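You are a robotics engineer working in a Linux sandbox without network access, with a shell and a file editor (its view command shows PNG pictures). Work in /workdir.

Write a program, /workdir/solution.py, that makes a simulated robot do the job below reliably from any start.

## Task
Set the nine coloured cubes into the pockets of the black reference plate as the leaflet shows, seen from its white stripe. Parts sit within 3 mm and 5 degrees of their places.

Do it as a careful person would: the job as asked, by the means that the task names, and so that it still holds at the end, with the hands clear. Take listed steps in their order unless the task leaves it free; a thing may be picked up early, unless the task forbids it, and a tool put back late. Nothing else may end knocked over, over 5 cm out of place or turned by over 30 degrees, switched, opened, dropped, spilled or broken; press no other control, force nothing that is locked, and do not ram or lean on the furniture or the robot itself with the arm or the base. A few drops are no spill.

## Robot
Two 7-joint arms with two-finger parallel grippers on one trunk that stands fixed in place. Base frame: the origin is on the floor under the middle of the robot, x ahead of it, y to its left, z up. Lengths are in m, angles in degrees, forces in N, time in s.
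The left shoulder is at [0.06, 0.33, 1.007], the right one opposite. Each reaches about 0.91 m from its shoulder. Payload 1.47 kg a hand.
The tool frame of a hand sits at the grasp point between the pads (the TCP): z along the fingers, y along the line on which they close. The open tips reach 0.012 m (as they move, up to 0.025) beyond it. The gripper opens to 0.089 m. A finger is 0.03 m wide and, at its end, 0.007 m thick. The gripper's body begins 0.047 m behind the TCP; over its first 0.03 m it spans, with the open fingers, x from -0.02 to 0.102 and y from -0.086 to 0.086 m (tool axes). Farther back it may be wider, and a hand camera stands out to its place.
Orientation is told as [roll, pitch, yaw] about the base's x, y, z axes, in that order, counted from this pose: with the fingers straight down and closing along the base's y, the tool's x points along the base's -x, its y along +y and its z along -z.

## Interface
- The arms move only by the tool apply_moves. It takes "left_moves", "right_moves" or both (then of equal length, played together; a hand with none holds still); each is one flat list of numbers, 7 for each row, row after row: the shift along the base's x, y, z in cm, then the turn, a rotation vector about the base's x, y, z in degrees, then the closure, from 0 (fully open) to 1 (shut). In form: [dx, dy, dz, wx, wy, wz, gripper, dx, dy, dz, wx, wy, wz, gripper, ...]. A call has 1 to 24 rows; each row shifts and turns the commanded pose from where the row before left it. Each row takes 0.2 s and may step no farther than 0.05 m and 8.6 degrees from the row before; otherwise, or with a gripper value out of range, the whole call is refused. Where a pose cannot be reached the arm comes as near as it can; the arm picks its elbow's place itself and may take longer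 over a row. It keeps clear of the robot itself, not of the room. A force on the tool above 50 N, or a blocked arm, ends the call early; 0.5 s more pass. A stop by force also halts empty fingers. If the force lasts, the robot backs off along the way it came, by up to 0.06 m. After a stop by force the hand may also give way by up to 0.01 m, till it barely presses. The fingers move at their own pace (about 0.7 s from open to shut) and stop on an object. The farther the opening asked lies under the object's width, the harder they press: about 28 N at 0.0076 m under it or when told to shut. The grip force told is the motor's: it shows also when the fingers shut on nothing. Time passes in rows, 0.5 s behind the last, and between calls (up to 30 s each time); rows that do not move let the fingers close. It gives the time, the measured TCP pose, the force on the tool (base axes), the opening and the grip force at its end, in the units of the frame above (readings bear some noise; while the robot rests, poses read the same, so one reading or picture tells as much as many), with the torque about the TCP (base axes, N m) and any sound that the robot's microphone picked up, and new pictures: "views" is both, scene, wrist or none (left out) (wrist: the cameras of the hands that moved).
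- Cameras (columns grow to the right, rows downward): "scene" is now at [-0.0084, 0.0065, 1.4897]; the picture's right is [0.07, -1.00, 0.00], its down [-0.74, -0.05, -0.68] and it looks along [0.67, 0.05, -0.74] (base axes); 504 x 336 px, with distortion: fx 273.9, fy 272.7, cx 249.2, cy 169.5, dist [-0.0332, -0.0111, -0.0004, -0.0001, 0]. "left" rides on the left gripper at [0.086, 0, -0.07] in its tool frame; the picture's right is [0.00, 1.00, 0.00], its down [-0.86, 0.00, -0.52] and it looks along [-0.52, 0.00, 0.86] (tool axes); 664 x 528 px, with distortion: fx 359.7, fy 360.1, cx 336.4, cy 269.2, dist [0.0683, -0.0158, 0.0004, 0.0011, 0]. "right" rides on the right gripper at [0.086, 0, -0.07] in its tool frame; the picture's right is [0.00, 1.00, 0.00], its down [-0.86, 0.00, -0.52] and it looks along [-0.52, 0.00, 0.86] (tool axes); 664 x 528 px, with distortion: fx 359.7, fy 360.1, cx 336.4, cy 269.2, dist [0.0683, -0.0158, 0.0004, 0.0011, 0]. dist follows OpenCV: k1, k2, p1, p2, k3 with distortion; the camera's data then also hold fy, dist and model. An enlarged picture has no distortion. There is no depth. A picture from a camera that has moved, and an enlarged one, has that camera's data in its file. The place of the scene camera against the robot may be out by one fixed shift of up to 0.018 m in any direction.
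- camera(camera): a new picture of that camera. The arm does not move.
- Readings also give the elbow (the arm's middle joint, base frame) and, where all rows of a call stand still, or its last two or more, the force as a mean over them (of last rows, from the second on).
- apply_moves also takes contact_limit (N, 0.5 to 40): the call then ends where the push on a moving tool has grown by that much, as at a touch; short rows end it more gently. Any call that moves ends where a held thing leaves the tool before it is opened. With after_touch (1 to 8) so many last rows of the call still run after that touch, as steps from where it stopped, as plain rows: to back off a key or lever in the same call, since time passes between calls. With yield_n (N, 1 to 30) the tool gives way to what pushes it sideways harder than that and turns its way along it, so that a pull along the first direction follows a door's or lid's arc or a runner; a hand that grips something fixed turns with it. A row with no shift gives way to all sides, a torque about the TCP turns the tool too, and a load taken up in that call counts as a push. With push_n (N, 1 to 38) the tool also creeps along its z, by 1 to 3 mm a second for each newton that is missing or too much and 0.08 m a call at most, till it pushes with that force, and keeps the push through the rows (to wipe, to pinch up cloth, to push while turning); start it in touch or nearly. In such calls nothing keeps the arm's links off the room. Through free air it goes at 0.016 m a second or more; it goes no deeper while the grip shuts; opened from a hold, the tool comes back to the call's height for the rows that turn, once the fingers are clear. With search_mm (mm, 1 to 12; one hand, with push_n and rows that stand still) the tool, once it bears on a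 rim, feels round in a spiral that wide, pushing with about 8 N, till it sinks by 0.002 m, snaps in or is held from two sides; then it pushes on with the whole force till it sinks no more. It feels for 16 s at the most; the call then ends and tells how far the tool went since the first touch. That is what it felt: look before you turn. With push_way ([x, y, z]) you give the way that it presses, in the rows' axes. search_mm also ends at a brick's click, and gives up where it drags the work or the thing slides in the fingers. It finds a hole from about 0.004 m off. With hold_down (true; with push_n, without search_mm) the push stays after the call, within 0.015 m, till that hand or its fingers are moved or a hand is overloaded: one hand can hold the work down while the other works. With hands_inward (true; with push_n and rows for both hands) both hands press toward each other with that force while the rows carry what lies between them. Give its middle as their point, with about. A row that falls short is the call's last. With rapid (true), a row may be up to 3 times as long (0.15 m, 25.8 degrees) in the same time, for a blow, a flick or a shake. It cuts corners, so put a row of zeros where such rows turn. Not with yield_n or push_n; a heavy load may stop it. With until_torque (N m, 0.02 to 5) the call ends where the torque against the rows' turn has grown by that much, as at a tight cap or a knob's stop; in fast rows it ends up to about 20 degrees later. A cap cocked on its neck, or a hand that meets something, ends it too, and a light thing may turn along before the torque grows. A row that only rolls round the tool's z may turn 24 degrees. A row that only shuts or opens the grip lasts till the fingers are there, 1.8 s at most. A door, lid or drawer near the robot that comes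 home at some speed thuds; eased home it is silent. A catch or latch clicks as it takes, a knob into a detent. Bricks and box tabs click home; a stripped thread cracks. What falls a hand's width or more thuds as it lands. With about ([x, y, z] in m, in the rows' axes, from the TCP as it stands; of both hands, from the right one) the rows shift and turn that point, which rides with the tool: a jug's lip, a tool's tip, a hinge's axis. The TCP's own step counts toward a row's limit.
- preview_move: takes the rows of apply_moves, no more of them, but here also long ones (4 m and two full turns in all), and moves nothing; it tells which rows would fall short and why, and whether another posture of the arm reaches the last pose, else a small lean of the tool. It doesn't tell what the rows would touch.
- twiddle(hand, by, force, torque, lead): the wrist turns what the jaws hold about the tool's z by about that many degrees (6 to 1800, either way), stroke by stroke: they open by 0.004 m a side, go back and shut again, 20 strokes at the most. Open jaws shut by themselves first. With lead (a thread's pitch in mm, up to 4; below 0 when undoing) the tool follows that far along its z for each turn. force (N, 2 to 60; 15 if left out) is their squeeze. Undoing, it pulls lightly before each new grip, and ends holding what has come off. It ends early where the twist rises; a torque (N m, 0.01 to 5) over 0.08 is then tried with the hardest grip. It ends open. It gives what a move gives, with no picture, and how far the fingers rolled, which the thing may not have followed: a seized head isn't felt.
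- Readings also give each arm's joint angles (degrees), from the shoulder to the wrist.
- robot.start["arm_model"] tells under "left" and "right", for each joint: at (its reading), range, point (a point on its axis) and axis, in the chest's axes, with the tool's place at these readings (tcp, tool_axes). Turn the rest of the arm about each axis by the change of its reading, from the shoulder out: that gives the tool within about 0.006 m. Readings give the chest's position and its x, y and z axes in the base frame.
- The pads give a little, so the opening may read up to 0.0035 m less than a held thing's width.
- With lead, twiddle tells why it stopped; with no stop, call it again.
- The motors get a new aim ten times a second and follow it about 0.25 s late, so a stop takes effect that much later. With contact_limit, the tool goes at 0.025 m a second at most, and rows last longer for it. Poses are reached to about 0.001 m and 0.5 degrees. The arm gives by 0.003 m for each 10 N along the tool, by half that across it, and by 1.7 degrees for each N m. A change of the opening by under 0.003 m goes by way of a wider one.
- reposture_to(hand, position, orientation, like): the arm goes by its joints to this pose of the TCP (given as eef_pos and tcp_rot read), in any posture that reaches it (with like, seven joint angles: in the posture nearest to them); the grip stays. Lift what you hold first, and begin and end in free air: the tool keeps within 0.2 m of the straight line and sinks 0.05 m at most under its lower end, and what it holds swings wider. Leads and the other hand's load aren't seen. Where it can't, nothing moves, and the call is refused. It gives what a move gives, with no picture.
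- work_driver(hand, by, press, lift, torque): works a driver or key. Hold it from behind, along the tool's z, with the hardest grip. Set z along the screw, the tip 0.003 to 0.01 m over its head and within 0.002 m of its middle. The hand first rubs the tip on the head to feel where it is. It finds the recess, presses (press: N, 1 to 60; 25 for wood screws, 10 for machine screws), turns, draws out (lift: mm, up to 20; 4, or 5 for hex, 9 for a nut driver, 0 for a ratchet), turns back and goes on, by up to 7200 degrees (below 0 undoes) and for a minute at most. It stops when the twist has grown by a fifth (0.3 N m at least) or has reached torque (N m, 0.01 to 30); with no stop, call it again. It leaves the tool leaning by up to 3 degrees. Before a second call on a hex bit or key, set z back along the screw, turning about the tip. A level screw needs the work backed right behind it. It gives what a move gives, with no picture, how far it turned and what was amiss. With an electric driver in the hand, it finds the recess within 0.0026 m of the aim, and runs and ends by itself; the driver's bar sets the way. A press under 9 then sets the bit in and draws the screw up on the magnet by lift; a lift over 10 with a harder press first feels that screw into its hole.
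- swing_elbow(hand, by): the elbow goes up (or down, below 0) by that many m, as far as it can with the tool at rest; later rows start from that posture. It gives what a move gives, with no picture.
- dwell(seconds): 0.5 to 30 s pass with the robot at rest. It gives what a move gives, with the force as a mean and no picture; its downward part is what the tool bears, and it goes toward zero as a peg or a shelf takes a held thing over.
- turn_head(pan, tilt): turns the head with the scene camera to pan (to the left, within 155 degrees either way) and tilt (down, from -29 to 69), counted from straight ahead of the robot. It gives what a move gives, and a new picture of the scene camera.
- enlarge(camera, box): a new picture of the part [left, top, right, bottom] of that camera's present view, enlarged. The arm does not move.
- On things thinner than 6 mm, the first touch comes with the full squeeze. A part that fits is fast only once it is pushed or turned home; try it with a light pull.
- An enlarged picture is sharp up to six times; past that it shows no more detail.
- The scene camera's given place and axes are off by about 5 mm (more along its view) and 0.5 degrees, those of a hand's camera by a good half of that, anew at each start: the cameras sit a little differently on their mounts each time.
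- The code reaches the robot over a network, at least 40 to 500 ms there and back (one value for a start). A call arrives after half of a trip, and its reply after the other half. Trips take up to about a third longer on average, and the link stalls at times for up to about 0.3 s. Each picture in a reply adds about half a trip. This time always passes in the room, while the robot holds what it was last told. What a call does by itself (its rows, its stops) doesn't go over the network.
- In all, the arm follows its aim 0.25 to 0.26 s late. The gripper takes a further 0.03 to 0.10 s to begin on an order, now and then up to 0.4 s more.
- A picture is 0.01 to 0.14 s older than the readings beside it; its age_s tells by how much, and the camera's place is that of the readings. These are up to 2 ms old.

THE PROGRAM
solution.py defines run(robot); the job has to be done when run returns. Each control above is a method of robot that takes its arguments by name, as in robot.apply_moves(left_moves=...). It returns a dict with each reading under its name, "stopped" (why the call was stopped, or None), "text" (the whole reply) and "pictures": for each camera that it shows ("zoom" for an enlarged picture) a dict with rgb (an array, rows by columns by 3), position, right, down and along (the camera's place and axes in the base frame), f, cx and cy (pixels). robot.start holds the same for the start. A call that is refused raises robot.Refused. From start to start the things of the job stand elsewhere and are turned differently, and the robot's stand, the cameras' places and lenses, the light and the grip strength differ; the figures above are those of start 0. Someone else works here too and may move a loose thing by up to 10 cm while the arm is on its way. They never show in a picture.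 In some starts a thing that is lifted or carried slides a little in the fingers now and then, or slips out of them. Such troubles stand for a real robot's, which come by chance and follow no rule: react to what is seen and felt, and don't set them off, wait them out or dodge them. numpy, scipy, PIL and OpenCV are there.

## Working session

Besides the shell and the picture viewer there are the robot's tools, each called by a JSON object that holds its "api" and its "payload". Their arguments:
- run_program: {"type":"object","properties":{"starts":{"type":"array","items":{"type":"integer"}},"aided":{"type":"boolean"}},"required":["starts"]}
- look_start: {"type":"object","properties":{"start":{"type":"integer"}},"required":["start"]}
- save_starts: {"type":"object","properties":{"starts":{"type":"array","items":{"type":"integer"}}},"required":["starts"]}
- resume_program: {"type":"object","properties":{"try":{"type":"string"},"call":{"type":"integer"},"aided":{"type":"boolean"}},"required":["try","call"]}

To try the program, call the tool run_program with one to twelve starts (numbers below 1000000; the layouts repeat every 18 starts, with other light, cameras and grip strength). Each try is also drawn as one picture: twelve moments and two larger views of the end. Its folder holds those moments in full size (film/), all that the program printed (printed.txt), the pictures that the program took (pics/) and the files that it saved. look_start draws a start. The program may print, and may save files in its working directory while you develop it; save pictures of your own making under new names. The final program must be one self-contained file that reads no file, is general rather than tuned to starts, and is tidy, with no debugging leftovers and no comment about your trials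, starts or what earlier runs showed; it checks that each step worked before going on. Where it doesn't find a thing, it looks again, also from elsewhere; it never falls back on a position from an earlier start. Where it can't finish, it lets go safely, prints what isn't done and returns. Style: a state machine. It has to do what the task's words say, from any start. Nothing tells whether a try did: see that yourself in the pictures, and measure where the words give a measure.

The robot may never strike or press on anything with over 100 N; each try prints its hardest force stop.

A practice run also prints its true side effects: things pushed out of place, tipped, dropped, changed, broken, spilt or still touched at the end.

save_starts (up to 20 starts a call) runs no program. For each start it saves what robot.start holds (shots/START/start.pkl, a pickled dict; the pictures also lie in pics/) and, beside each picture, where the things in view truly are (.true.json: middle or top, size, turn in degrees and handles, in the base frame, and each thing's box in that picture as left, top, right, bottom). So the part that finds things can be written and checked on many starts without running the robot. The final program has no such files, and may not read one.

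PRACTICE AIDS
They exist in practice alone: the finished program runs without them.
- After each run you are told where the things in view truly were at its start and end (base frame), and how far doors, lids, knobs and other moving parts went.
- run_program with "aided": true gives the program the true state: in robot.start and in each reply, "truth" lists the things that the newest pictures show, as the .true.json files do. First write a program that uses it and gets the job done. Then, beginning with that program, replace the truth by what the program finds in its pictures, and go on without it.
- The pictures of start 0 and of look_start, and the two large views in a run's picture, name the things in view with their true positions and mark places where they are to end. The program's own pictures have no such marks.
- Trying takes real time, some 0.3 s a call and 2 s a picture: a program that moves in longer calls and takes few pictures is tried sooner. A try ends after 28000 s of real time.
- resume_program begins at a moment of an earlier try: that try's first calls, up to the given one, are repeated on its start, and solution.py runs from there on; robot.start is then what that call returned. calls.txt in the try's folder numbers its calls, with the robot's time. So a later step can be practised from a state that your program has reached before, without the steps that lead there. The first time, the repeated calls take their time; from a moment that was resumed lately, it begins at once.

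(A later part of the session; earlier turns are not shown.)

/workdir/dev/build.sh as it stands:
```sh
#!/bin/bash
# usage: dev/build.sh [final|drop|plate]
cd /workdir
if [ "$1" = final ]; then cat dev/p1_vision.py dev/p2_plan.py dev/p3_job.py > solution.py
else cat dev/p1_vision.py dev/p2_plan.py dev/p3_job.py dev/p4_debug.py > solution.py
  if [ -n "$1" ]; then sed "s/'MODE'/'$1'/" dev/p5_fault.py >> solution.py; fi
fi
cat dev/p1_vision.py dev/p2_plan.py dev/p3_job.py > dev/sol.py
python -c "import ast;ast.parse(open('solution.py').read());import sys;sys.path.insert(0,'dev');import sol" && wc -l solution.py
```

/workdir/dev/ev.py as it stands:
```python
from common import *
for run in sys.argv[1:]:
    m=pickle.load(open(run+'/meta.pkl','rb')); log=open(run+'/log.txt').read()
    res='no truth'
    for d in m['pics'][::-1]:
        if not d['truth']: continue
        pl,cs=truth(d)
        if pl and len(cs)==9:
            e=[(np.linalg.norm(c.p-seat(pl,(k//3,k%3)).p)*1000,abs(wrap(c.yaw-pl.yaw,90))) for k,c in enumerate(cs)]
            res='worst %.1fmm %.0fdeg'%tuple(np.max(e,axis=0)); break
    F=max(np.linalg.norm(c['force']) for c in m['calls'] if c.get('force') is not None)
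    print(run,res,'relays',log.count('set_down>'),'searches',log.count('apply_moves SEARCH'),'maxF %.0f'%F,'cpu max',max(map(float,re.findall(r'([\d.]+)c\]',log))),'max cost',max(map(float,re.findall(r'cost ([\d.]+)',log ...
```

{"api": "run_program", "payload": {"starts": [66,67,70,71,72,73,74,75,77,79,80,81], "aided": true}}

```text
start 66: the program ran to its end; ended at 414 s after 255 calls; force stops 0; side effects: none; picture: runs/018_start66/film.png
truly, at the start (base frame, m): reference plate middle [0.586, 0.096, 0.859], turned 150.0 degrees; reference cube middle [0.584, -0.184, 0.869], turned -98.0 degrees; reference cube middle [0.544, -0.043, 0.865], turned 100.0 degrees; reference cube middle [0.64, -0.119, 0.869], turned -83.0 degrees; reference cube middle [0.643, -0.328, 0.865], turned 161.0 degrees; reference cube middle [0.619, -0.379, 0.865], turned -21.0 degrees; reference cube middle [0.537, -0.102, 0.869], turned -19.0 degrees; reference cube middle [0.635, -0.204, 0.869], turned -115.0 degrees; reference cube middle [0.592, -0.32, 0.865], turned -159.0 degrees; reference cube middle [0.473, -0.076, 0.865], turned 85.0 degrees; shallow tray middle [0.585, -0.185, 0.857], turned -90.0 degrees
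truly, at the end (base frame, m): reference plate middle [0.586, 0.096, 0.859], turned 150.0 degrees; reference cube middle [0.601, 0.026, 0.873], turned -120.0 degrees; reference cube middle [0.56, 0.049, 0.873], turned 61.0 degrees; reference cube middle [0.519, 0.073, 0.873], turned -120.0 degrees; reference cube middle [0.623, 0.068, 0.873], turned 150.0 degrees; reference cube middle [0.583, 0.09, 0.873], turned -30.0 degrees; reference cube middle [0.542, 0.114, 0.873], turned 60.0 degrees; reference cube middle [0.647, 0.109, 0.873], turned -30.0 degrees; reference cube middle [0.605, 0.132, 0.873], turned -120.0 degrees; reference cube middle [0.565, 0.155, 0.873], turned 150.0 degrees; index card middle [0.62, 0.71, 0.85], turned -86.0 degrees
truly, parts that move: power switch turns from 0 (shut) to 90 (open) degrees: 90 at the start, 90 to 90 on the way, 90 at the end; clamp switch turns from -25 (shut) to 25 (open) degrees: -25 at the start, -25 to -25 on the way, -25 at the end; screwdriver bit turns from 0 (shut) to 360 (open) degrees: 0 at the start, 0 to 0 on the way, 0 at the end; screwdriver button slides from 0 (shut) to 2 (open) mm: -0 at the start, -0 to -0 on the way, -0 at the end
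The pink cube cannot go into its pocket from here. | All nine cubes sit in their pockets. | setbacks 1 searches 0

start 67: the program ran to its end; ended at 374 s after 258 calls; force stops 0; side effects: none; picture: runs/018_start67/film.png
truly, at the start (base frame, m): reference plate middle [0.555, 0.115, 0.859], turned -91.0 degrees; reference cube middle [0.422, -0.007, 0.865], turned -100.0 degrees; reference cube middle [0.424, -0.158, 0.865], turned -85.0 degrees; reference cube middle [0.433, 0.113, 0.865], turned -99.0 degrees; reference cube middle [0.548, -0.148, 0.869], turned 109.0 degrees; reference cube middle [0.592, -0.263, 0.865], turned -179.0 degrees; reference cube middle [0.489, -0.107, 0.869], turned 122.0 degrees; reference cube middle [0.489, -0.189, 0.869], turned 127.0 degrees; reference cube middle [0.547, -0.082, 0.869], turned -83.0 degrees; reference cube middle [0.576, -0.33, 0.865], turned -89.0 degrees; shallow tray middle [0.544, -0.128, 0.857], turned -87.0 degrees; leaflet middle [0.764, -0.005, 0.983], turned -88.0 degrees; electric screwdriver middle [0.691, -0.361, 0.938], turned 72.0 degrees
truly, at the end (base frame, m): reference plate middle [0.555, 0.115, 0.859], turned -91.0 degrees; reference cube middle [0.61, 0.161, 0.873], turned -91.0 degrees; reference cube middle [0.609, 0.113, 0.873], turned -91.0 degrees; reference cube middle [0.607, 0.066, 0.873], turned -92.0 degrees; reference cube middle [0.562, 0.161, 0.873], turned 89.0 degrees; reference cube middle [0.561, 0.114, 0.873], turned 179.0 degrees; reference cube middle [0.56, 0.067, 0.873], turned 89.0 degrees; reference cube middle [0.516, 0.163, 0.873], turned 179.0 degrees; reference cube middle [0.515, 0.115, 0.873], turned -91.0 degrees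; reference cube middle [0.514, 0.068, 0.873], turned -1.0 degrees; index card middle [0.57, 0.76, 0.85], turned -86.0 degrees
truly, parts that move: power switch turns from 0 (shut) to 90 (open) degrees: 90 at the start, 90 to 90 on the way, 90 at the end; screwdriver button slides from 0 (shut) to 2 (open) mm: -0 at the start, -0 to -0 on the way, -0 at the end; screwdriver bit turns from 0 (shut) to 360 (open) degrees: 0 at the start, 0 to 0 on the way, 0 at the end; clamp switch turns from -25 (shut) to 25 (open) degrees: -25 at the start, -25 to -25 on the way, -25 at the end
The fingers did not get hold of the blue cube. | All nine cubes sit in their pockets. | setbacks 1 searches 0

start 70: the program ran to its end; ended at 520 s after 308 calls; force stops 0; side effects: none; picture: runs/018_start70/film.png
truly, at the start (base frame, m): reference plate middle [0.675, 0.156, 0.859], turned -90.0 degrees; reference cube middle [0.747, -0.256, 0.865], turned -165.0 degrees; reference cube middle [0.689, -0.174, 0.869], turned -113.0 degrees; reference cube middle [0.678, -0.018, 0.869], turned 65.0 degrees; reference cube middle [0.738, -0.084, 0.869], turned -83.0 degrees; reference cube middle [0.578, -0.092, 0.865], turned 12.0 degrees; reference cube middle [0.575, -0.035, 0.865], turned 14.0 degrees; reference cube middle [0.575, -0.205, 0.865], turned 152.0 degrees; reference cube middle [0.749, -0.171, 0.869], turned 13.0 degrees; reference cube middle [0.602, -0.264, 0.865], turned -70.0 degrees
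truly, at the end (base frame, m): reference plate middle [0.675, 0.156, 0.859], turned -90.0 degrees; reference cube middle [0.728, 0.203, 0.873], turned -179.0 degrees; reference cube middle [0.728, 0.156, 0.873], turned -90.0 degrees; reference cube middle [0.729, 0.109, 0.873], turned 90.0 degrees; reference cube middle [0.682, 0.204, 0.873], turned -90.0 degrees; reference cube middle [0.682, 0.156, 0.873], turned 1.0 degrees; reference cube middle [0.682, 0.109, 0.873], turned 0.0 degrees; reference cube middle [0.635, 0.203, 0.873], turned -180.0 degrees; reference cube middle [0.635, 0.155, 0.873], turned 0.0 degrees; reference cube middle [0.635, 0.109, 0.873], turned 1.0 degrees
truly, parts that move: screwdriver button slides from 0 (shut) to 2 (open) mm: -0 at the start, -0 to -0 on the way, -0 at the end; power switch turns from 0 (shut) to 90 (open) degrees: 90 at the start, 90 to 90 on the way, 90 at the end; screwdriver bit turns from 0 (shut) to 360 (open) degrees: 0 at the start, 0 to 0 on the way, 0 at the end; clamp switch turns from -25 (shut) to 25 (open) degrees: -25 at the start, -25 to -25 on the way, -25 at the end
The fingers did not get hold of the white cube. | All nine cubes sit in their pockets. | setbacks 1 searches 0

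start 71: the program ran to its end; ended at 386 s after 257 calls; force stops 0; side effects: none; picture: runs/018_start71/film.png
truly, at the start (base frame, m): reference plate middle [0.521, 0.193, 0.859], turned -9.0 degrees; reference cube middle [0.492, -0.075, 0.869], turned 30.0 degrees; reference cube middle [0.623, -0.257, 0.865], turned 8.0 degrees; reference cube middle [0.59, -0.019, 0.869], turned -83.0 degrees; reference cube middle [0.431, -0.087, 0.865], turned 91.0 degrees; reference cube middle [0.562, -0.282, 0.865], turned 15.0 degrees; reference cube middle [0.541, -0.095, 0.869], turned -87.0 degrees; reference cube middle [0.482, -0.263, 0.865], turned -113.0 degrees; reference cube middle [0.501, -0.165, 0.869], turned -56.0 degrees; reference cube middle [0.424, -0.014, 0.865], turned 125.0 degrees; shallow tray middle [0.535, -0.085, 0.857], turned -90.0 degrees; screwdriver button middle [0.675, -0.362, 0.965], slid to -0.0 (shut 0.0, open 0.002); electric screwdriver middle [0.691, -0.311, 0.938], turned 72.0 degrees
truly, at the end (base frame, m): reference plate middle [0.521, 0.193, 0.859], turned -9.0 degrees; reference cube middle [0.484, 0.253, 0.873], turned -9.0 degrees; reference cube middle [0.53, 0.246, 0.873], turned -9.0 degrees; reference cube middle [0.576, 0.237, 0.873], turned -9.0 degrees; reference cube middle [0.476, 0.207, 0.873], turned 81.0 degrees; reference cube middle [0.521, 0.199, 0.873], turned 81.0 degrees; reference cube middle [0.568, 0.191, 0.873], turned -9.0 degrees; reference cube middle [0.468, 0.161, 0.873], turned -100.0 degrees; reference cube middle [0.513, 0.152, 0.873], turned -99.0 degrees; reference cube middle [0.56, 0.144, 0.873], turned 81.0 degrees
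truly, parts that move: screwdriver button slides from 0 (shut) to 2 (open) mm: -0 at the start, -0 to -0 on the way, -0 at the end; black lens turns from 0 (shut) to 120 (open) degrees: 60 at the start, 60 to 60 on the way, 60 at the end; power switch turns from 0 (shut) to 90 (open) degrees: 90 at the start, 90 to 90 on the way, 90 at the end; clamp switch turns from -25 (shut) to 25 (open) degrees: -25 at the start, -25 to -25 on the way, -25 at the end; screwdriver bit turns from 0 (shut) to 360 (open) degrees: 0 at the start, 0 to 0 on the way, 0 at the end
   preview ['row 8, 9, 10, 11 (row 8: joint 1 at its end (1 is at the shoulder); short by  | All nine cubes sit in their pockets. | setbacks 0 searches 0

start 72: the program ran to its end; ended at 394 s after 249 calls; force stops 0; side effects: none; picture: runs/018_start72/film.png
truly, at the start (base frame, m): reference plate middle [0.584, 0.27, 0.859], turned 172.0 degrees; reference cube middle [0.671, -0.227, 0.865], turned 177.0 degrees; reference cube middle [0.638, -0.103, 0.869], turned -88.0 degrees; reference cube middle [0.473, -0.102, 0.865], turned 157.0 degrees; reference cube middle [0.551, -0.196, 0.865], turned 34.0 degrees; reference cube middle [0.611, -0.205, 0.865], turned -100.0 degrees; reference cube middle [0.471, 0.086, 0.865], turned -73.0 degrees; reference cube middle [0.586, -0.103, 0.869], turned -95.0 degrees; reference cube middle [0.594, -0.031, 0.869], turned -18.0 degrees; reference cube middle [0.633, 0.047, 0.869], turned -168.0 degrees; clamp switch middle [0.781, -0.498, 0.926], turned to -25.0 degrees (shut -25.0, open 25.0)
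truly, at the end (base frame, m): reference plate middle [0.584, 0.27, 0.859], turned 172.0 degrees; reference cube middle [0.624, 0.211, 0.873], turned 172.0 degrees; reference cube middle [0.577, 0.217, 0.873], turned -98.0 degrees; reference cube middle [0.531, 0.224, 0.873], turned 172.0 degrees; reference cube middle [0.63, 0.257, 0.873], turned 172.0 degrees; reference cube middle [0.583, 0.265, 0.873], turned -8.0 degrees; reference cube middle [0.536, 0.271, 0.873], turned -8.0 degrees; reference cube middle [0.636, 0.305, 0.873], turned -98.0 degrees; reference cube middle [0.59, 0.311, 0.873], turned 82.0 degrees; reference cube middle [0.543, 0.317, 0.873], turned -98.0 degrees
truly, parts that move: clamp switch turns from -25 (shut) to 25 (open) degrees: -25 at the start, -25 to -25 on the way, -25 at the end; screwdriver bit turns from 0 (shut) to 360 (open) degrees: 0 at the start, 0 to 0 on the way, 0 at the end; power switch turns from 0 (shut) to 90 (open) degrees: 90 at the start, 90 to 90 on the way, 90 at the end; screwdriver button slides from 0 (shut) to 2 (open) mm: -0 at the start, -0 to -0 on the way, -0 at the end
All nine cubes sit in their pockets. | setbacks 0 searches 0

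start 73: the program ran to its end; ended at 375 s after 229 calls; force stops 0; side effects: none; picture: runs/018_start73/film.png
truly, at the start (base frame, m): reference plate middle [0.532, 0.326, 0.859], turned -118.0 degrees; reference cube middle [0.579, -0.123, 0.865], turned -65.0 degrees; reference cube middle [0.505, 0.147, 0.865], turned -95.0 degrees; reference cube middle [0.589, 0.042, 0.869], turned 119.0 degrees; reference cube middle [0.432, 0.071, 0.865], turned 90.0 degrees; reference cube middle [0.546, -0.195, 0.865], turned 147.0 degrees; reference cube middle [0.585, 0.18, 0.865], turned 8.0 degrees; reference cube middle [0.515, -0.14, 0.865], turned 74.0 degrees; reference cube middle [0.495, -0.057, 0.869], turned 0.0 degrees; reference cube middle [0.571, 0.104, 0.869], turned -79.0 degrees; shallow tray middle [0.535, 0.015, 0.857], turned -90.0 degrees; electric screwdriver middle [0.691, -0.211, 0.938], turned 72.0 degrees; screwdriver stand middle [0.697, -0.193, 0.889], turned -108.0 degrees
truly, at the end (base frame, m): reference plate middle [0.532, 0.326, 0.859], turned -118.0 degrees; reference cube middle [0.601, 0.343, 0.873], turned -28.0 degrees; reference cube middle [0.579, 0.302, 0.873], turned -28.0 degrees; reference cube middle [0.557, 0.26, 0.873], turned 153.0 degrees; reference cube middle [0.56, 0.365, 0.873], turned 152.0 degrees; reference cube middle [0.538, 0.323, 0.873], turned -118.0 degrees; reference cube middle [0.516, 0.281, 0.873], turned 62.0 degrees; reference cube middle [0.518, 0.386, 0.873], turned 152.0 degrees; reference cube middle [0.496, 0.344, 0.873], turned 63.0 degrees; reference cube middle [0.473, 0.304, 0.873], turned -28.0 degrees; data cable middle [0.728, 0.515, 0.969]
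truly, parts that move: screwdriver button slides from 0 (shut) to 2 (open) mm: -0 at the start, -0 to -0 on the way, -0 at the end; power switch turns from 0 (shut) to 90 (open) degrees: 90 at the start, 90 to 90 on the way, 90 at the end; clamp switch turns from -25 (shut) to 25 (open) degrees: -25 at the start, -25 to -25 on the way, -25 at the end; screwdriver bit turns from 0 (shut) to 360 (open) degrees: 0 at the start, 0 to 0 on the way, 0 at the end
All nine cubes sit in their pockets. | setbacks 0 searches 0

start 74: the program ran to its end; ended at 407 s after 247 calls; force stops 0; side effects: none; picture: runs/018_start74/film.png
truly, at the start (base frame, m): reference plate middle [0.581, 0.202, 0.859], turned -73.0 degrees; reference cube middle [0.561, 0.059, 0.865], turned 150.0 degrees; reference cube middle [0.525, -0.233, 0.865], turned 36.0 degrees; reference cube middle [0.586, -0.01, 0.869], turned 63.0 degrees; reference cube middle [0.602, -0.149, 0.869], turned 57.0 degrees; reference cube middle [0.662, -0.232, 0.865], turned -101.0 degrees; reference cube middle [0.531, -0.017, 0.869], turned -84.0 degrees; reference cube middle [0.469, -0.087, 0.865], turned -162.0 degrees; reference cube middle [0.495, 0.065, 0.865], turned -158.0 degrees; reference cube middle [0.664, -0.306, 0.865], turned -127.0 degrees; shallow tray middle [0.585, -0.085, 0.857], turned -90.0 degrees
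truly, at the end (base frame, m): reference plate middle [0.581, 0.202, 0.859], turned -73.0 degrees; reference cube middle [0.619, 0.263, 0.873], turned 107.0 degrees; reference cube middle [0.633, 0.217, 0.873], turned 107.0 degrees; reference cube middle [0.647, 0.172, 0.873], turned 107.0 degrees; reference cube middle [0.574, 0.249, 0.873], turned 106.0 degrees; reference cube middle [0.587, 0.204, 0.873], turned -73.0 degrees; reference cube middle [0.601, 0.158, 0.873], turned -73.0 degrees; reference cube middle [0.529, 0.235, 0.873], turned -163.0 degrees; reference cube middle [0.543, 0.19, 0.873], turned -163.0 degrees; reference cube middle [0.556, 0.145, 0.873], turned -73.0 degrees
truly, parts that move: screwdriver button slides from 0 (shut) to 2 (open) mm: -0 at the start, -0 to -0 on the way, -0 at the end; power switch turns from 0 (shut) to 90 (open) degrees: 90 at the start, 90 to 90 on the way, 90 at the end; screwdriver bit turns from 0 (shut) to 360 (open) degrees: 0 at the start, 0 to 0 on the way, 0 at the end; clamp switch turns from -25 (shut) to 25 (open) degrees: -25 at the start, -25 to -25 on the way, -25 at the end
All nine cubes sit in their pockets. | setbacks 0 searches 0

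start 75: the program ran to its end; ended at 384 s after 227 calls; force stops 0; side effects: none; picture: runs/018_start75/film.png
truly, at the start (base frame, m): reference plate middle [0.575, 0.25, 0.859], turned -1.0 degrees; reference cube middle [0.581, -0.195, 0.865], turned 176.0 degrees; reference cube middle [0.468, -0.067, 0.865], turned 79.0 degrees; reference cube middle [0.53, 0.049, 0.869], turned -13.0 degrees; reference cube middle [0.481, -0.003, 0.865], turned 178.0 degrees; reference cube middle [0.563, -0.032, 0.869], turned 81.0 degrees; reference cube middle [0.475, 0.081, 0.865], turned 100.0 degrees; reference cube middle [0.644, -0.116, 0.869], turned 53.0 degrees; reference cube middle [0.583, 0.102, 0.865], turned -59.0 degrees; reference cube middle [0.584, -0.09, 0.869], turned -114.0 degrees; shallow tray middle [0.585, -0.035, 0.857], turned -90.0 degrees; leaflet middle [0.795, 0.062, 0.983], turned -88.0 degrees; electric screwdriver middle [0.741, -0.261, 0.938], turned 72.0 degrees; screwdriver stand middle [0.747, -0.243, 0.889], turned -108.0 degrees
truly, at the end (base frame, m): reference plate middle [0.575, 0.25, 0.859], turned -1.0 degrees; reference cube middle [0.529, 0.304, 0.873], turned 179.0 degrees; reference cube middle [0.576, 0.303, 0.873], turned 89.0 degrees; reference cube middle [0.623, 0.303, 0.873], turned -1.0 degrees; reference cube middle [0.529, 0.257, 0.873], turned 179.0 degrees; reference cube middle [0.575, 0.256, 0.873], turned -1.0 degrees; reference cube middle [0.622, 0.255, 0.873], turned 89.0 degrees; reference cube middle [0.527, 0.209, 0.873], turned 89.0 degrees; reference cube middle [0.574, 0.208, 0.873], turned -91.0 degrees; reference cube middle [0.622, 0.207, 0.873], turned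 -91.0 degrees
truly, parts that move: screwdriver button slides from 0 (shut) to 2 (open) mm: -0 at the start, -0 to -0 on the way, -0 at the end; power switch turns from 0 (shut) to 90 (open) degrees: 90 at the start, 90 to 90 on the way, 90 at the end; screwdriver bit turns from 0 (shut) to 360 (open) degrees: 0 at the start, 0 to 0 on the way, 0 at the end
All nine cubes sit in their pockets. | setbacks 0 searches 0

start 77: the program ran to its end; ended at 446 s after 262 calls; force stops 0; side effects: none; picture: runs/018_start77/film.png
truly, at the start (base frame, m): reference plate middle [0.694, 0.15, 0.859], turned -172.0 degrees; reference cube middle [0.645, -0.146, 0.869], turned -144.0 degrees; reference cube middle [0.686, 0.023, 0.865], turned 132.0 degrees; reference cube middle [0.572, 0.034, 0.865], turned -74.0 degrees; reference cube middle [0.639, -0.064, 0.869], turned -3.0 degrees; reference cube middle [0.766, -0.359, 0.865], turned 61.0 degrees; reference cube middle [0.57, -0.206, 0.865], turned -17.0 degrees; reference cube middle [0.682, -0.295, 0.865], turned 142.0 degrees; reference cube middle [0.714, -0.078, 0.869], turned 46.0 degrees; reference cube middle [0.583, -0.265, 0.865], turned 48.0 degrees
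truly, at the end (base frame, m): reference plate middle [0.694, 0.15, 0.859], turned -172.0 degrees; reference cube middle [0.749, 0.103, 0.873], turned -82.0 degrees; reference cube middle [0.702, 0.097, 0.873], turned 98.0 degrees; reference cube middle [0.655, 0.09, 0.873], turned -82.0 degrees; reference cube middle [0.742, 0.15, 0.873], turned 8.0 degrees; reference cube middle [0.695, 0.143, 0.873], turned 98.0 degrees; reference cube middle [0.649, 0.137, 0.873], turned 8.0 degrees; reference cube middle [0.736, 0.197, 0.873], turned -172.0 degrees; reference cube middle [0.689, 0.19, 0.873], turned 98.0 degrees; reference cube middle [0.643, 0.184, 0.873], turned 98.0 degrees
truly, parts that move: screwdriver button slides from 0 (shut) to 2 (open) mm: -0 at the start, -0 to -0 on the way, -0 at the end; power switch turns from 0 (shut) to 90 (open) degrees: 90 at the start, 90 to 90 on the way, 90 at the end; clamp switch turns from -25 (shut) to 25 (open) degrees: -25 at the start, -25 to -25 on the way, -25 at the end; screwdriver bit turns from 0 (shut) to 360 (open) degrees: 0 at the start, 0 to 0 on the way, 0 at the end
All nine cubes sit in their pockets. | setbacks 0 searches 0

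start 79: the program ran to its end; ended at 429 s after 273 calls; force stops 0; side effects: none; picture: runs/018_start79/film.png
truly, at the start (base frame, m): reference plate middle [0.627, 0.118, 0.859], turned -28.0 degrees; reference cube middle [0.673, -0.188, 0.869], turned 20.0 degrees; reference cube middle [0.606, -0.373, 0.865], turned 113.0 degrees; reference cube middle [0.521, -0.038, 0.865], turned 66.0 degrees; reference cube middle [0.69, -0.112, 0.869], turned 154.0 degrees; reference cube middle [0.697, -0.022, 0.865], turned 165.0 degrees; reference cube middle [0.587, -0.163, 0.869], turned -98.0 degrees; reference cube middle [0.681, -0.341, 0.865], turned 129.0 degrees; reference cube middle [0.695, -0.242, 0.869], turned 130.0 degrees; reference cube middle [0.521, -0.092, 0.865], turned -169.0 degrees; shallow tray middle [0.635, -0.185, 0.857], turned -90.0 degrees
truly, at the end (base frame, m): reference plate middle [0.627, 0.118, 0.859], turned -28.0 degrees; reference cube middle [0.611, 0.186, 0.873], turned 152.0 degrees; reference cube middle [0.653, 0.165, 0.873], turned -118.0 degrees; reference cube middle [0.694, 0.143, 0.873], turned 62.0 degrees; reference cube middle [0.589, 0.146, 0.873], turned -118.0 degrees; reference cube middle [0.631, 0.124, 0.873], turned -118.0 degrees; reference cube middle [0.672, 0.102, 0.873], turned -28.0 degrees; reference cube middle [0.567, 0.103, 0.873], turned 152.0 degrees; reference cube middle [0.609, 0.082, 0.873], turned 152.0 degrees; reference cube middle [0.65, 0.06, 0.873], turned -117.0 degrees
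truly, parts that move: screwdriver button slides from 0 (shut) to 2 (open) mm: -0 at the start, -0 to -0 on the way, -0 at the end; power switch turns from 0 (shut) to 90 (open) degrees: 90 at the start, 90 to 90 on the way, 90 at the end; clamp switch turns from -25 (shut) to 25 (open) degrees: -25 at the start, -25 to -25 on the way, -25 at the end; screwdriver bit turns from 0 (shut) to 360 (open) degrees: 0 at the start, 0 to 0 on the way, 0 at the end
All nine cubes sit in their pockets. | setbacks 0 searches 0

start 80: the program ran to its end; ended at 534 s after 285 calls; force stops 0; side effects: none; picture: runs/018_start80/film.png
truly, at the start (base frame, m): reference plate middle [0.678, 0.14, 0.859], turned 18.0 degrees; reference cube middle [0.684, -0.134, 0.869], turned -98.0 degrees; reference cube middle [0.632, -0.274, 0.865], turned 171.0 degrees; reference cube middle [0.744, -0.133, 0.869], turned -42.0 degrees; reference cube middle [0.756, -0.303, 0.865], turned 8.0 degrees; reference cube middle [0.698, -0.291, 0.865], turned -98.0 degrees; reference cube middle [0.581, 0.004, 0.865], turned 11.0 degrees; reference cube middle [0.626, -0.199, 0.869], turned 65.0 degrees; reference cube middle [0.697, -0.229, 0.869], turned 90.0 degrees; reference cube middle [0.567, -0.127, 0.865], turned -86.0 degrees
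truly, at the end (base frame, m): reference plate middle [0.678, 0.14, 0.859], turned 18.0 degrees; reference cube middle [0.617, 0.177, 0.873], turned -72.0 degrees; reference cube middle [0.662, 0.192, 0.873], turned -163.0 degrees; reference cube middle [0.706, 0.206, 0.873], turned 18.0 degrees; reference cube middle [0.63, 0.132, 0.873], turned 18.0 degrees; reference cube middle [0.676, 0.147, 0.873], turned -72.0 degrees; reference cube middle [0.721, 0.159, 0.873], turned 18.0 degrees; reference cube middle [0.645, 0.087, 0.873], turned 108.0 degrees; reference cube middle [0.689, 0.102, 0.873], turned 108.0 degrees; reference cube middle [0.736, 0.115, 0.873], turned -73.0 degrees
truly, parts that move: power switch turns from 0 (shut) to 90 (open) degrees: 90 at the start, 90 to 90 on the way, 90 at the end; screwdriver bit turns from 0 (shut) to 360 (open) degrees: 0 at the start, 0 to 0 on the way, 0 at the end; screwdriver button slides from 0 (shut) to 2 (open) mm: -0 at the start, -0 to -0 on the way, -0 at the end
The brown cube slipped out of the fingers. | All nine cubes sit in their pockets. | setbacks 1 searches 0

start 81: the program ran to its end; ended at 403 s after 258 calls; force stops 0; side effects: none; picture: runs/018_start81/film.png
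truly, at the start (base frame, m): reference plate middle [0.513, 0.227, 0.859], turned -4.0 degrees; reference cube middle [0.533, 0.048, 0.865], turned 85.0 degrees; reference cube middle [0.619, -0.238, 0.865], turned 164.0 degrees; reference cube middle [0.572, -0.129, 0.869], turned 90.0 degrees; reference cube middle [0.458, -0.262, 0.865], turned -59.0 degrees; reference cube middle [0.516, -0.162, 0.869], turned 21.0 degrees; reference cube middle [0.536, -0.245, 0.865], turned 164.0 degrees; reference cube middle [0.488, -0.053, 0.869], turned 16.0 degrees; reference cube middle [0.572, -0.082, 0.869], turned -88.0 degrees; reference cube middle [0.464, 0.079, 0.865], turned -92.0 degrees; shallow tray middle [0.535, -0.085, 0.857], turned -90.0 degrees; screwdriver button middle [0.675, -0.362, 0.965], slid to -0.0 (shut 0.0, open 0.002); leaflet middle [0.761, 0.032, 0.983], turned -92.0 degrees; electric screwdriver middle [0.691, -0.311, 0.938], turned 72.0 degrees
truly, at the end (base frame, m): reference plate middle [0.513, 0.227, 0.859], turned -4.0 degrees; reference cube middle [0.471, 0.284, 0.873], turned 86.0 degrees; reference cube middle [0.518, 0.28, 0.873], turned 176.0 degrees; reference cube middle [0.565, 0.277, 0.873], turned 86.0 degrees; reference cube middle [0.466, 0.237, 0.873], turned -4.0 degrees; reference cube middle [0.514, 0.234, 0.873], turned -4.0 degrees; reference cube middle [0.561, 0.23, 0.873], turned -94.0 degrees; reference cube middle [0.463, 0.19, 0.873], turned -4.0 degrees; reference cube middle [0.511, 0.186, 0.873], turned -95.0 degrees; reference cube middle [0.558, 0.182, 0.873], turned -94.0 degrees
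truly, parts that move: screwdriver button slides from 0 (shut) to 2 (open) mm: -0 at the start, -0 to -0 on the way, -0 at the end; power switch turns from 0 (shut) to 90 (open) degrees: 90 at the start, 90 to 90 on the way, 90 at the end; clamp switch turns from -25 (shut) to 25 (open) degrees: -25 at the start, -25 to -25 on the way, -25 at the end; screwdriver bit turns from 0 (shut) to 360 (open) degrees: 0 at the start, 0 to 0 on the way, 0 at the end
All nine cubes sit in their pockets. | setbacks 0 searches 0
```

```bash
cd /workdir && python dev/ev.py runs/018* | cut -c6-60; grep -B3 -A3 "cannot go" runs/018_start66/log.txt | cut -c1-210; grep -B4 -A4 "slipped" runs/018_start80/log.txt | cut -c1-180
```

```text
018_start66 worst 1.6mm 1deg relays 1 searches 0 maxF 4
018_start67 worst 1.5mm 1deg relays 0 searches 0 maxF 6
018_start70 worst 1.4mm 1deg relays 3 searches 0 maxF 9
018_start71 worst 1.7mm 1deg relays 1 searches 0 maxF 7
018_start72 worst 1.0mm 0deg relays 1 searches 0 maxF 8
018_start73 worst 1.3mm 1deg relays 0 searches 0 maxF 3
018_start74 worst 1.7mm 1deg relays 0 searches 0 maxF 9
018_start75 worst 1.4mm 0deg relays 0 searches 0 maxF 3
018_start77 worst 1.5mm 0deg relays 2 searches 0 maxF 8
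018_start79 worst 1.4mm 1deg relays 2 searches 0 maxF 5
018_start80 worst 1.9mm 1deg relays 2 searches 0 maxF 5
018_start81 worst 1.5mm 1deg relays 1 searches 0 maxF 8
[208 327s 0.0c] choose>APPROACH pink right (20, 0.0, 0.046) pick (630.1 -203.9 894.4 y-24.1 t20.0) tw37 drop (638.8 112.4 901.7 y-29.6 t20.0) tw67 spot False cost 6.7
[211 333s 0.2c] approach>GRASP (634.6 -204.9 868.5 y-114.8 t0.1) (20, 0.0, 0.046)
[214 339s 0.0c] grasp>CARRY off [-0.1 -0.6 -0.7] w30.1
The pink cube cannot go into its pocket from here.
[217 344s 0.8c] carry>DIVERT held [ 1.  -0.7 28.7] [ 0.1 20.  -0.4] off [-0.5  0.2 46.9]
[217 344s 0.3c] divert>CARRY pink right (20, 0.0, 0.046) pick (626.8 -201.3 897.0 y-24.8 t20.0) tw38 drop (569.5 -212.0 895.5 y-0.0 t20.0) tw13 spot True cost 0.1
[219 350s 0.2c] carry>SET_DOWN held [ 1.6 -0.4 28.8] [ 0. 20. -0.] off [-0.3 -0.5 53.9]
[199 364s 0.0c] choose>APPROACH brown left (7, 0.0, 0.046) pick (554.3 -125.9 896.8 y4.1 t7.0) tw47 drop (731.6 114.1 900.6 y17.6 t7.0) tw35 spot False cost 1.4
[202 374s 0.4c] approach>GRASP (564.1 -127.2 867.6 y3.7 t0.0) (7, 0.0, 0.046)
[205 381s 0.0c] grasp>CARRY off [ 0.5 -0.8 -0.5] w30.5
   call 206 apply_moves  stopped in row 6 (left hand): the held thing left the tool; the commanded pose is now the measured one
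The brown cube slipped out of the fingers.
[206 383s 0.0c] carry>SURVEY held [ 0.3  0.  27.4] [0. 7. 0.] off [-169.6 -243.2   49.6]
[211 389s 2.0c] survey>CHOOSE re(698 -232 864) pi(624 -200 866) br(554 -123 868)
[212 389s 0.0c] choose>APPROACH brown left (7, 0.0, 0.046) pick (551.4 -122.9 895.1 y-3.0 t7.0) tw40 drop (731.6 114.1 900.6 y17.6 t7.0) tw35 spot False cost 1.4
[215 400s 0.5c] approach>GRASP (559.6 -123.7 868.1 y-93.0 t0.1) (7, 0.0, 0.046)
```

```bash
cd /workdir && ls && cat dev/build.sh && wc -l dev/p*.py solution.py && ls runs | tail -15
```

```text
dev
pics
runs
shots
solution.py
start0
#!/bin/bash
# usage: dev/build.sh [final|drop|plate]
cd /workdir
if [ "$1" = final ]; then cat dev/p1_vision.py dev/p2_plan.py dev/p3_job.py > solution.py
else cat dev/p1_vision.py dev/p2_plan.py dev/p3_job.py dev/p4_debug.py > solution.py
  if [ -n "$1" ]; then sed "s/'MODE'/'$1'/" dev/p5_fault.py >> solution.py; fi
fi
cat dev/p1_vision.py dev/p2_plan.py dev/p3_job.py > dev/sol.py
python -c "import ast;ast.parse(open('solution.py').read());import sys;sys.path.insert(0,'dev');import sol" && wc -l solution.py
   747 dev/p1_old.py
   776 dev/p1_v010.py
   811 dev/p1_vision.py
   390 dev/p2_plan.py
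   489 dev/p3_job.py
   457 dev/p3_v010.py
    72 dev/p4_debug.py
    31 dev/p5_fault.py
  1762 solution.py
  5535 total
017_start65
017_start68
017_start69
018_start66
018_start67
018_start70
018_start71
018_start72
018_start73
018_start74
018_start75
018_start77
018_start79
018_start80
018_start81
```

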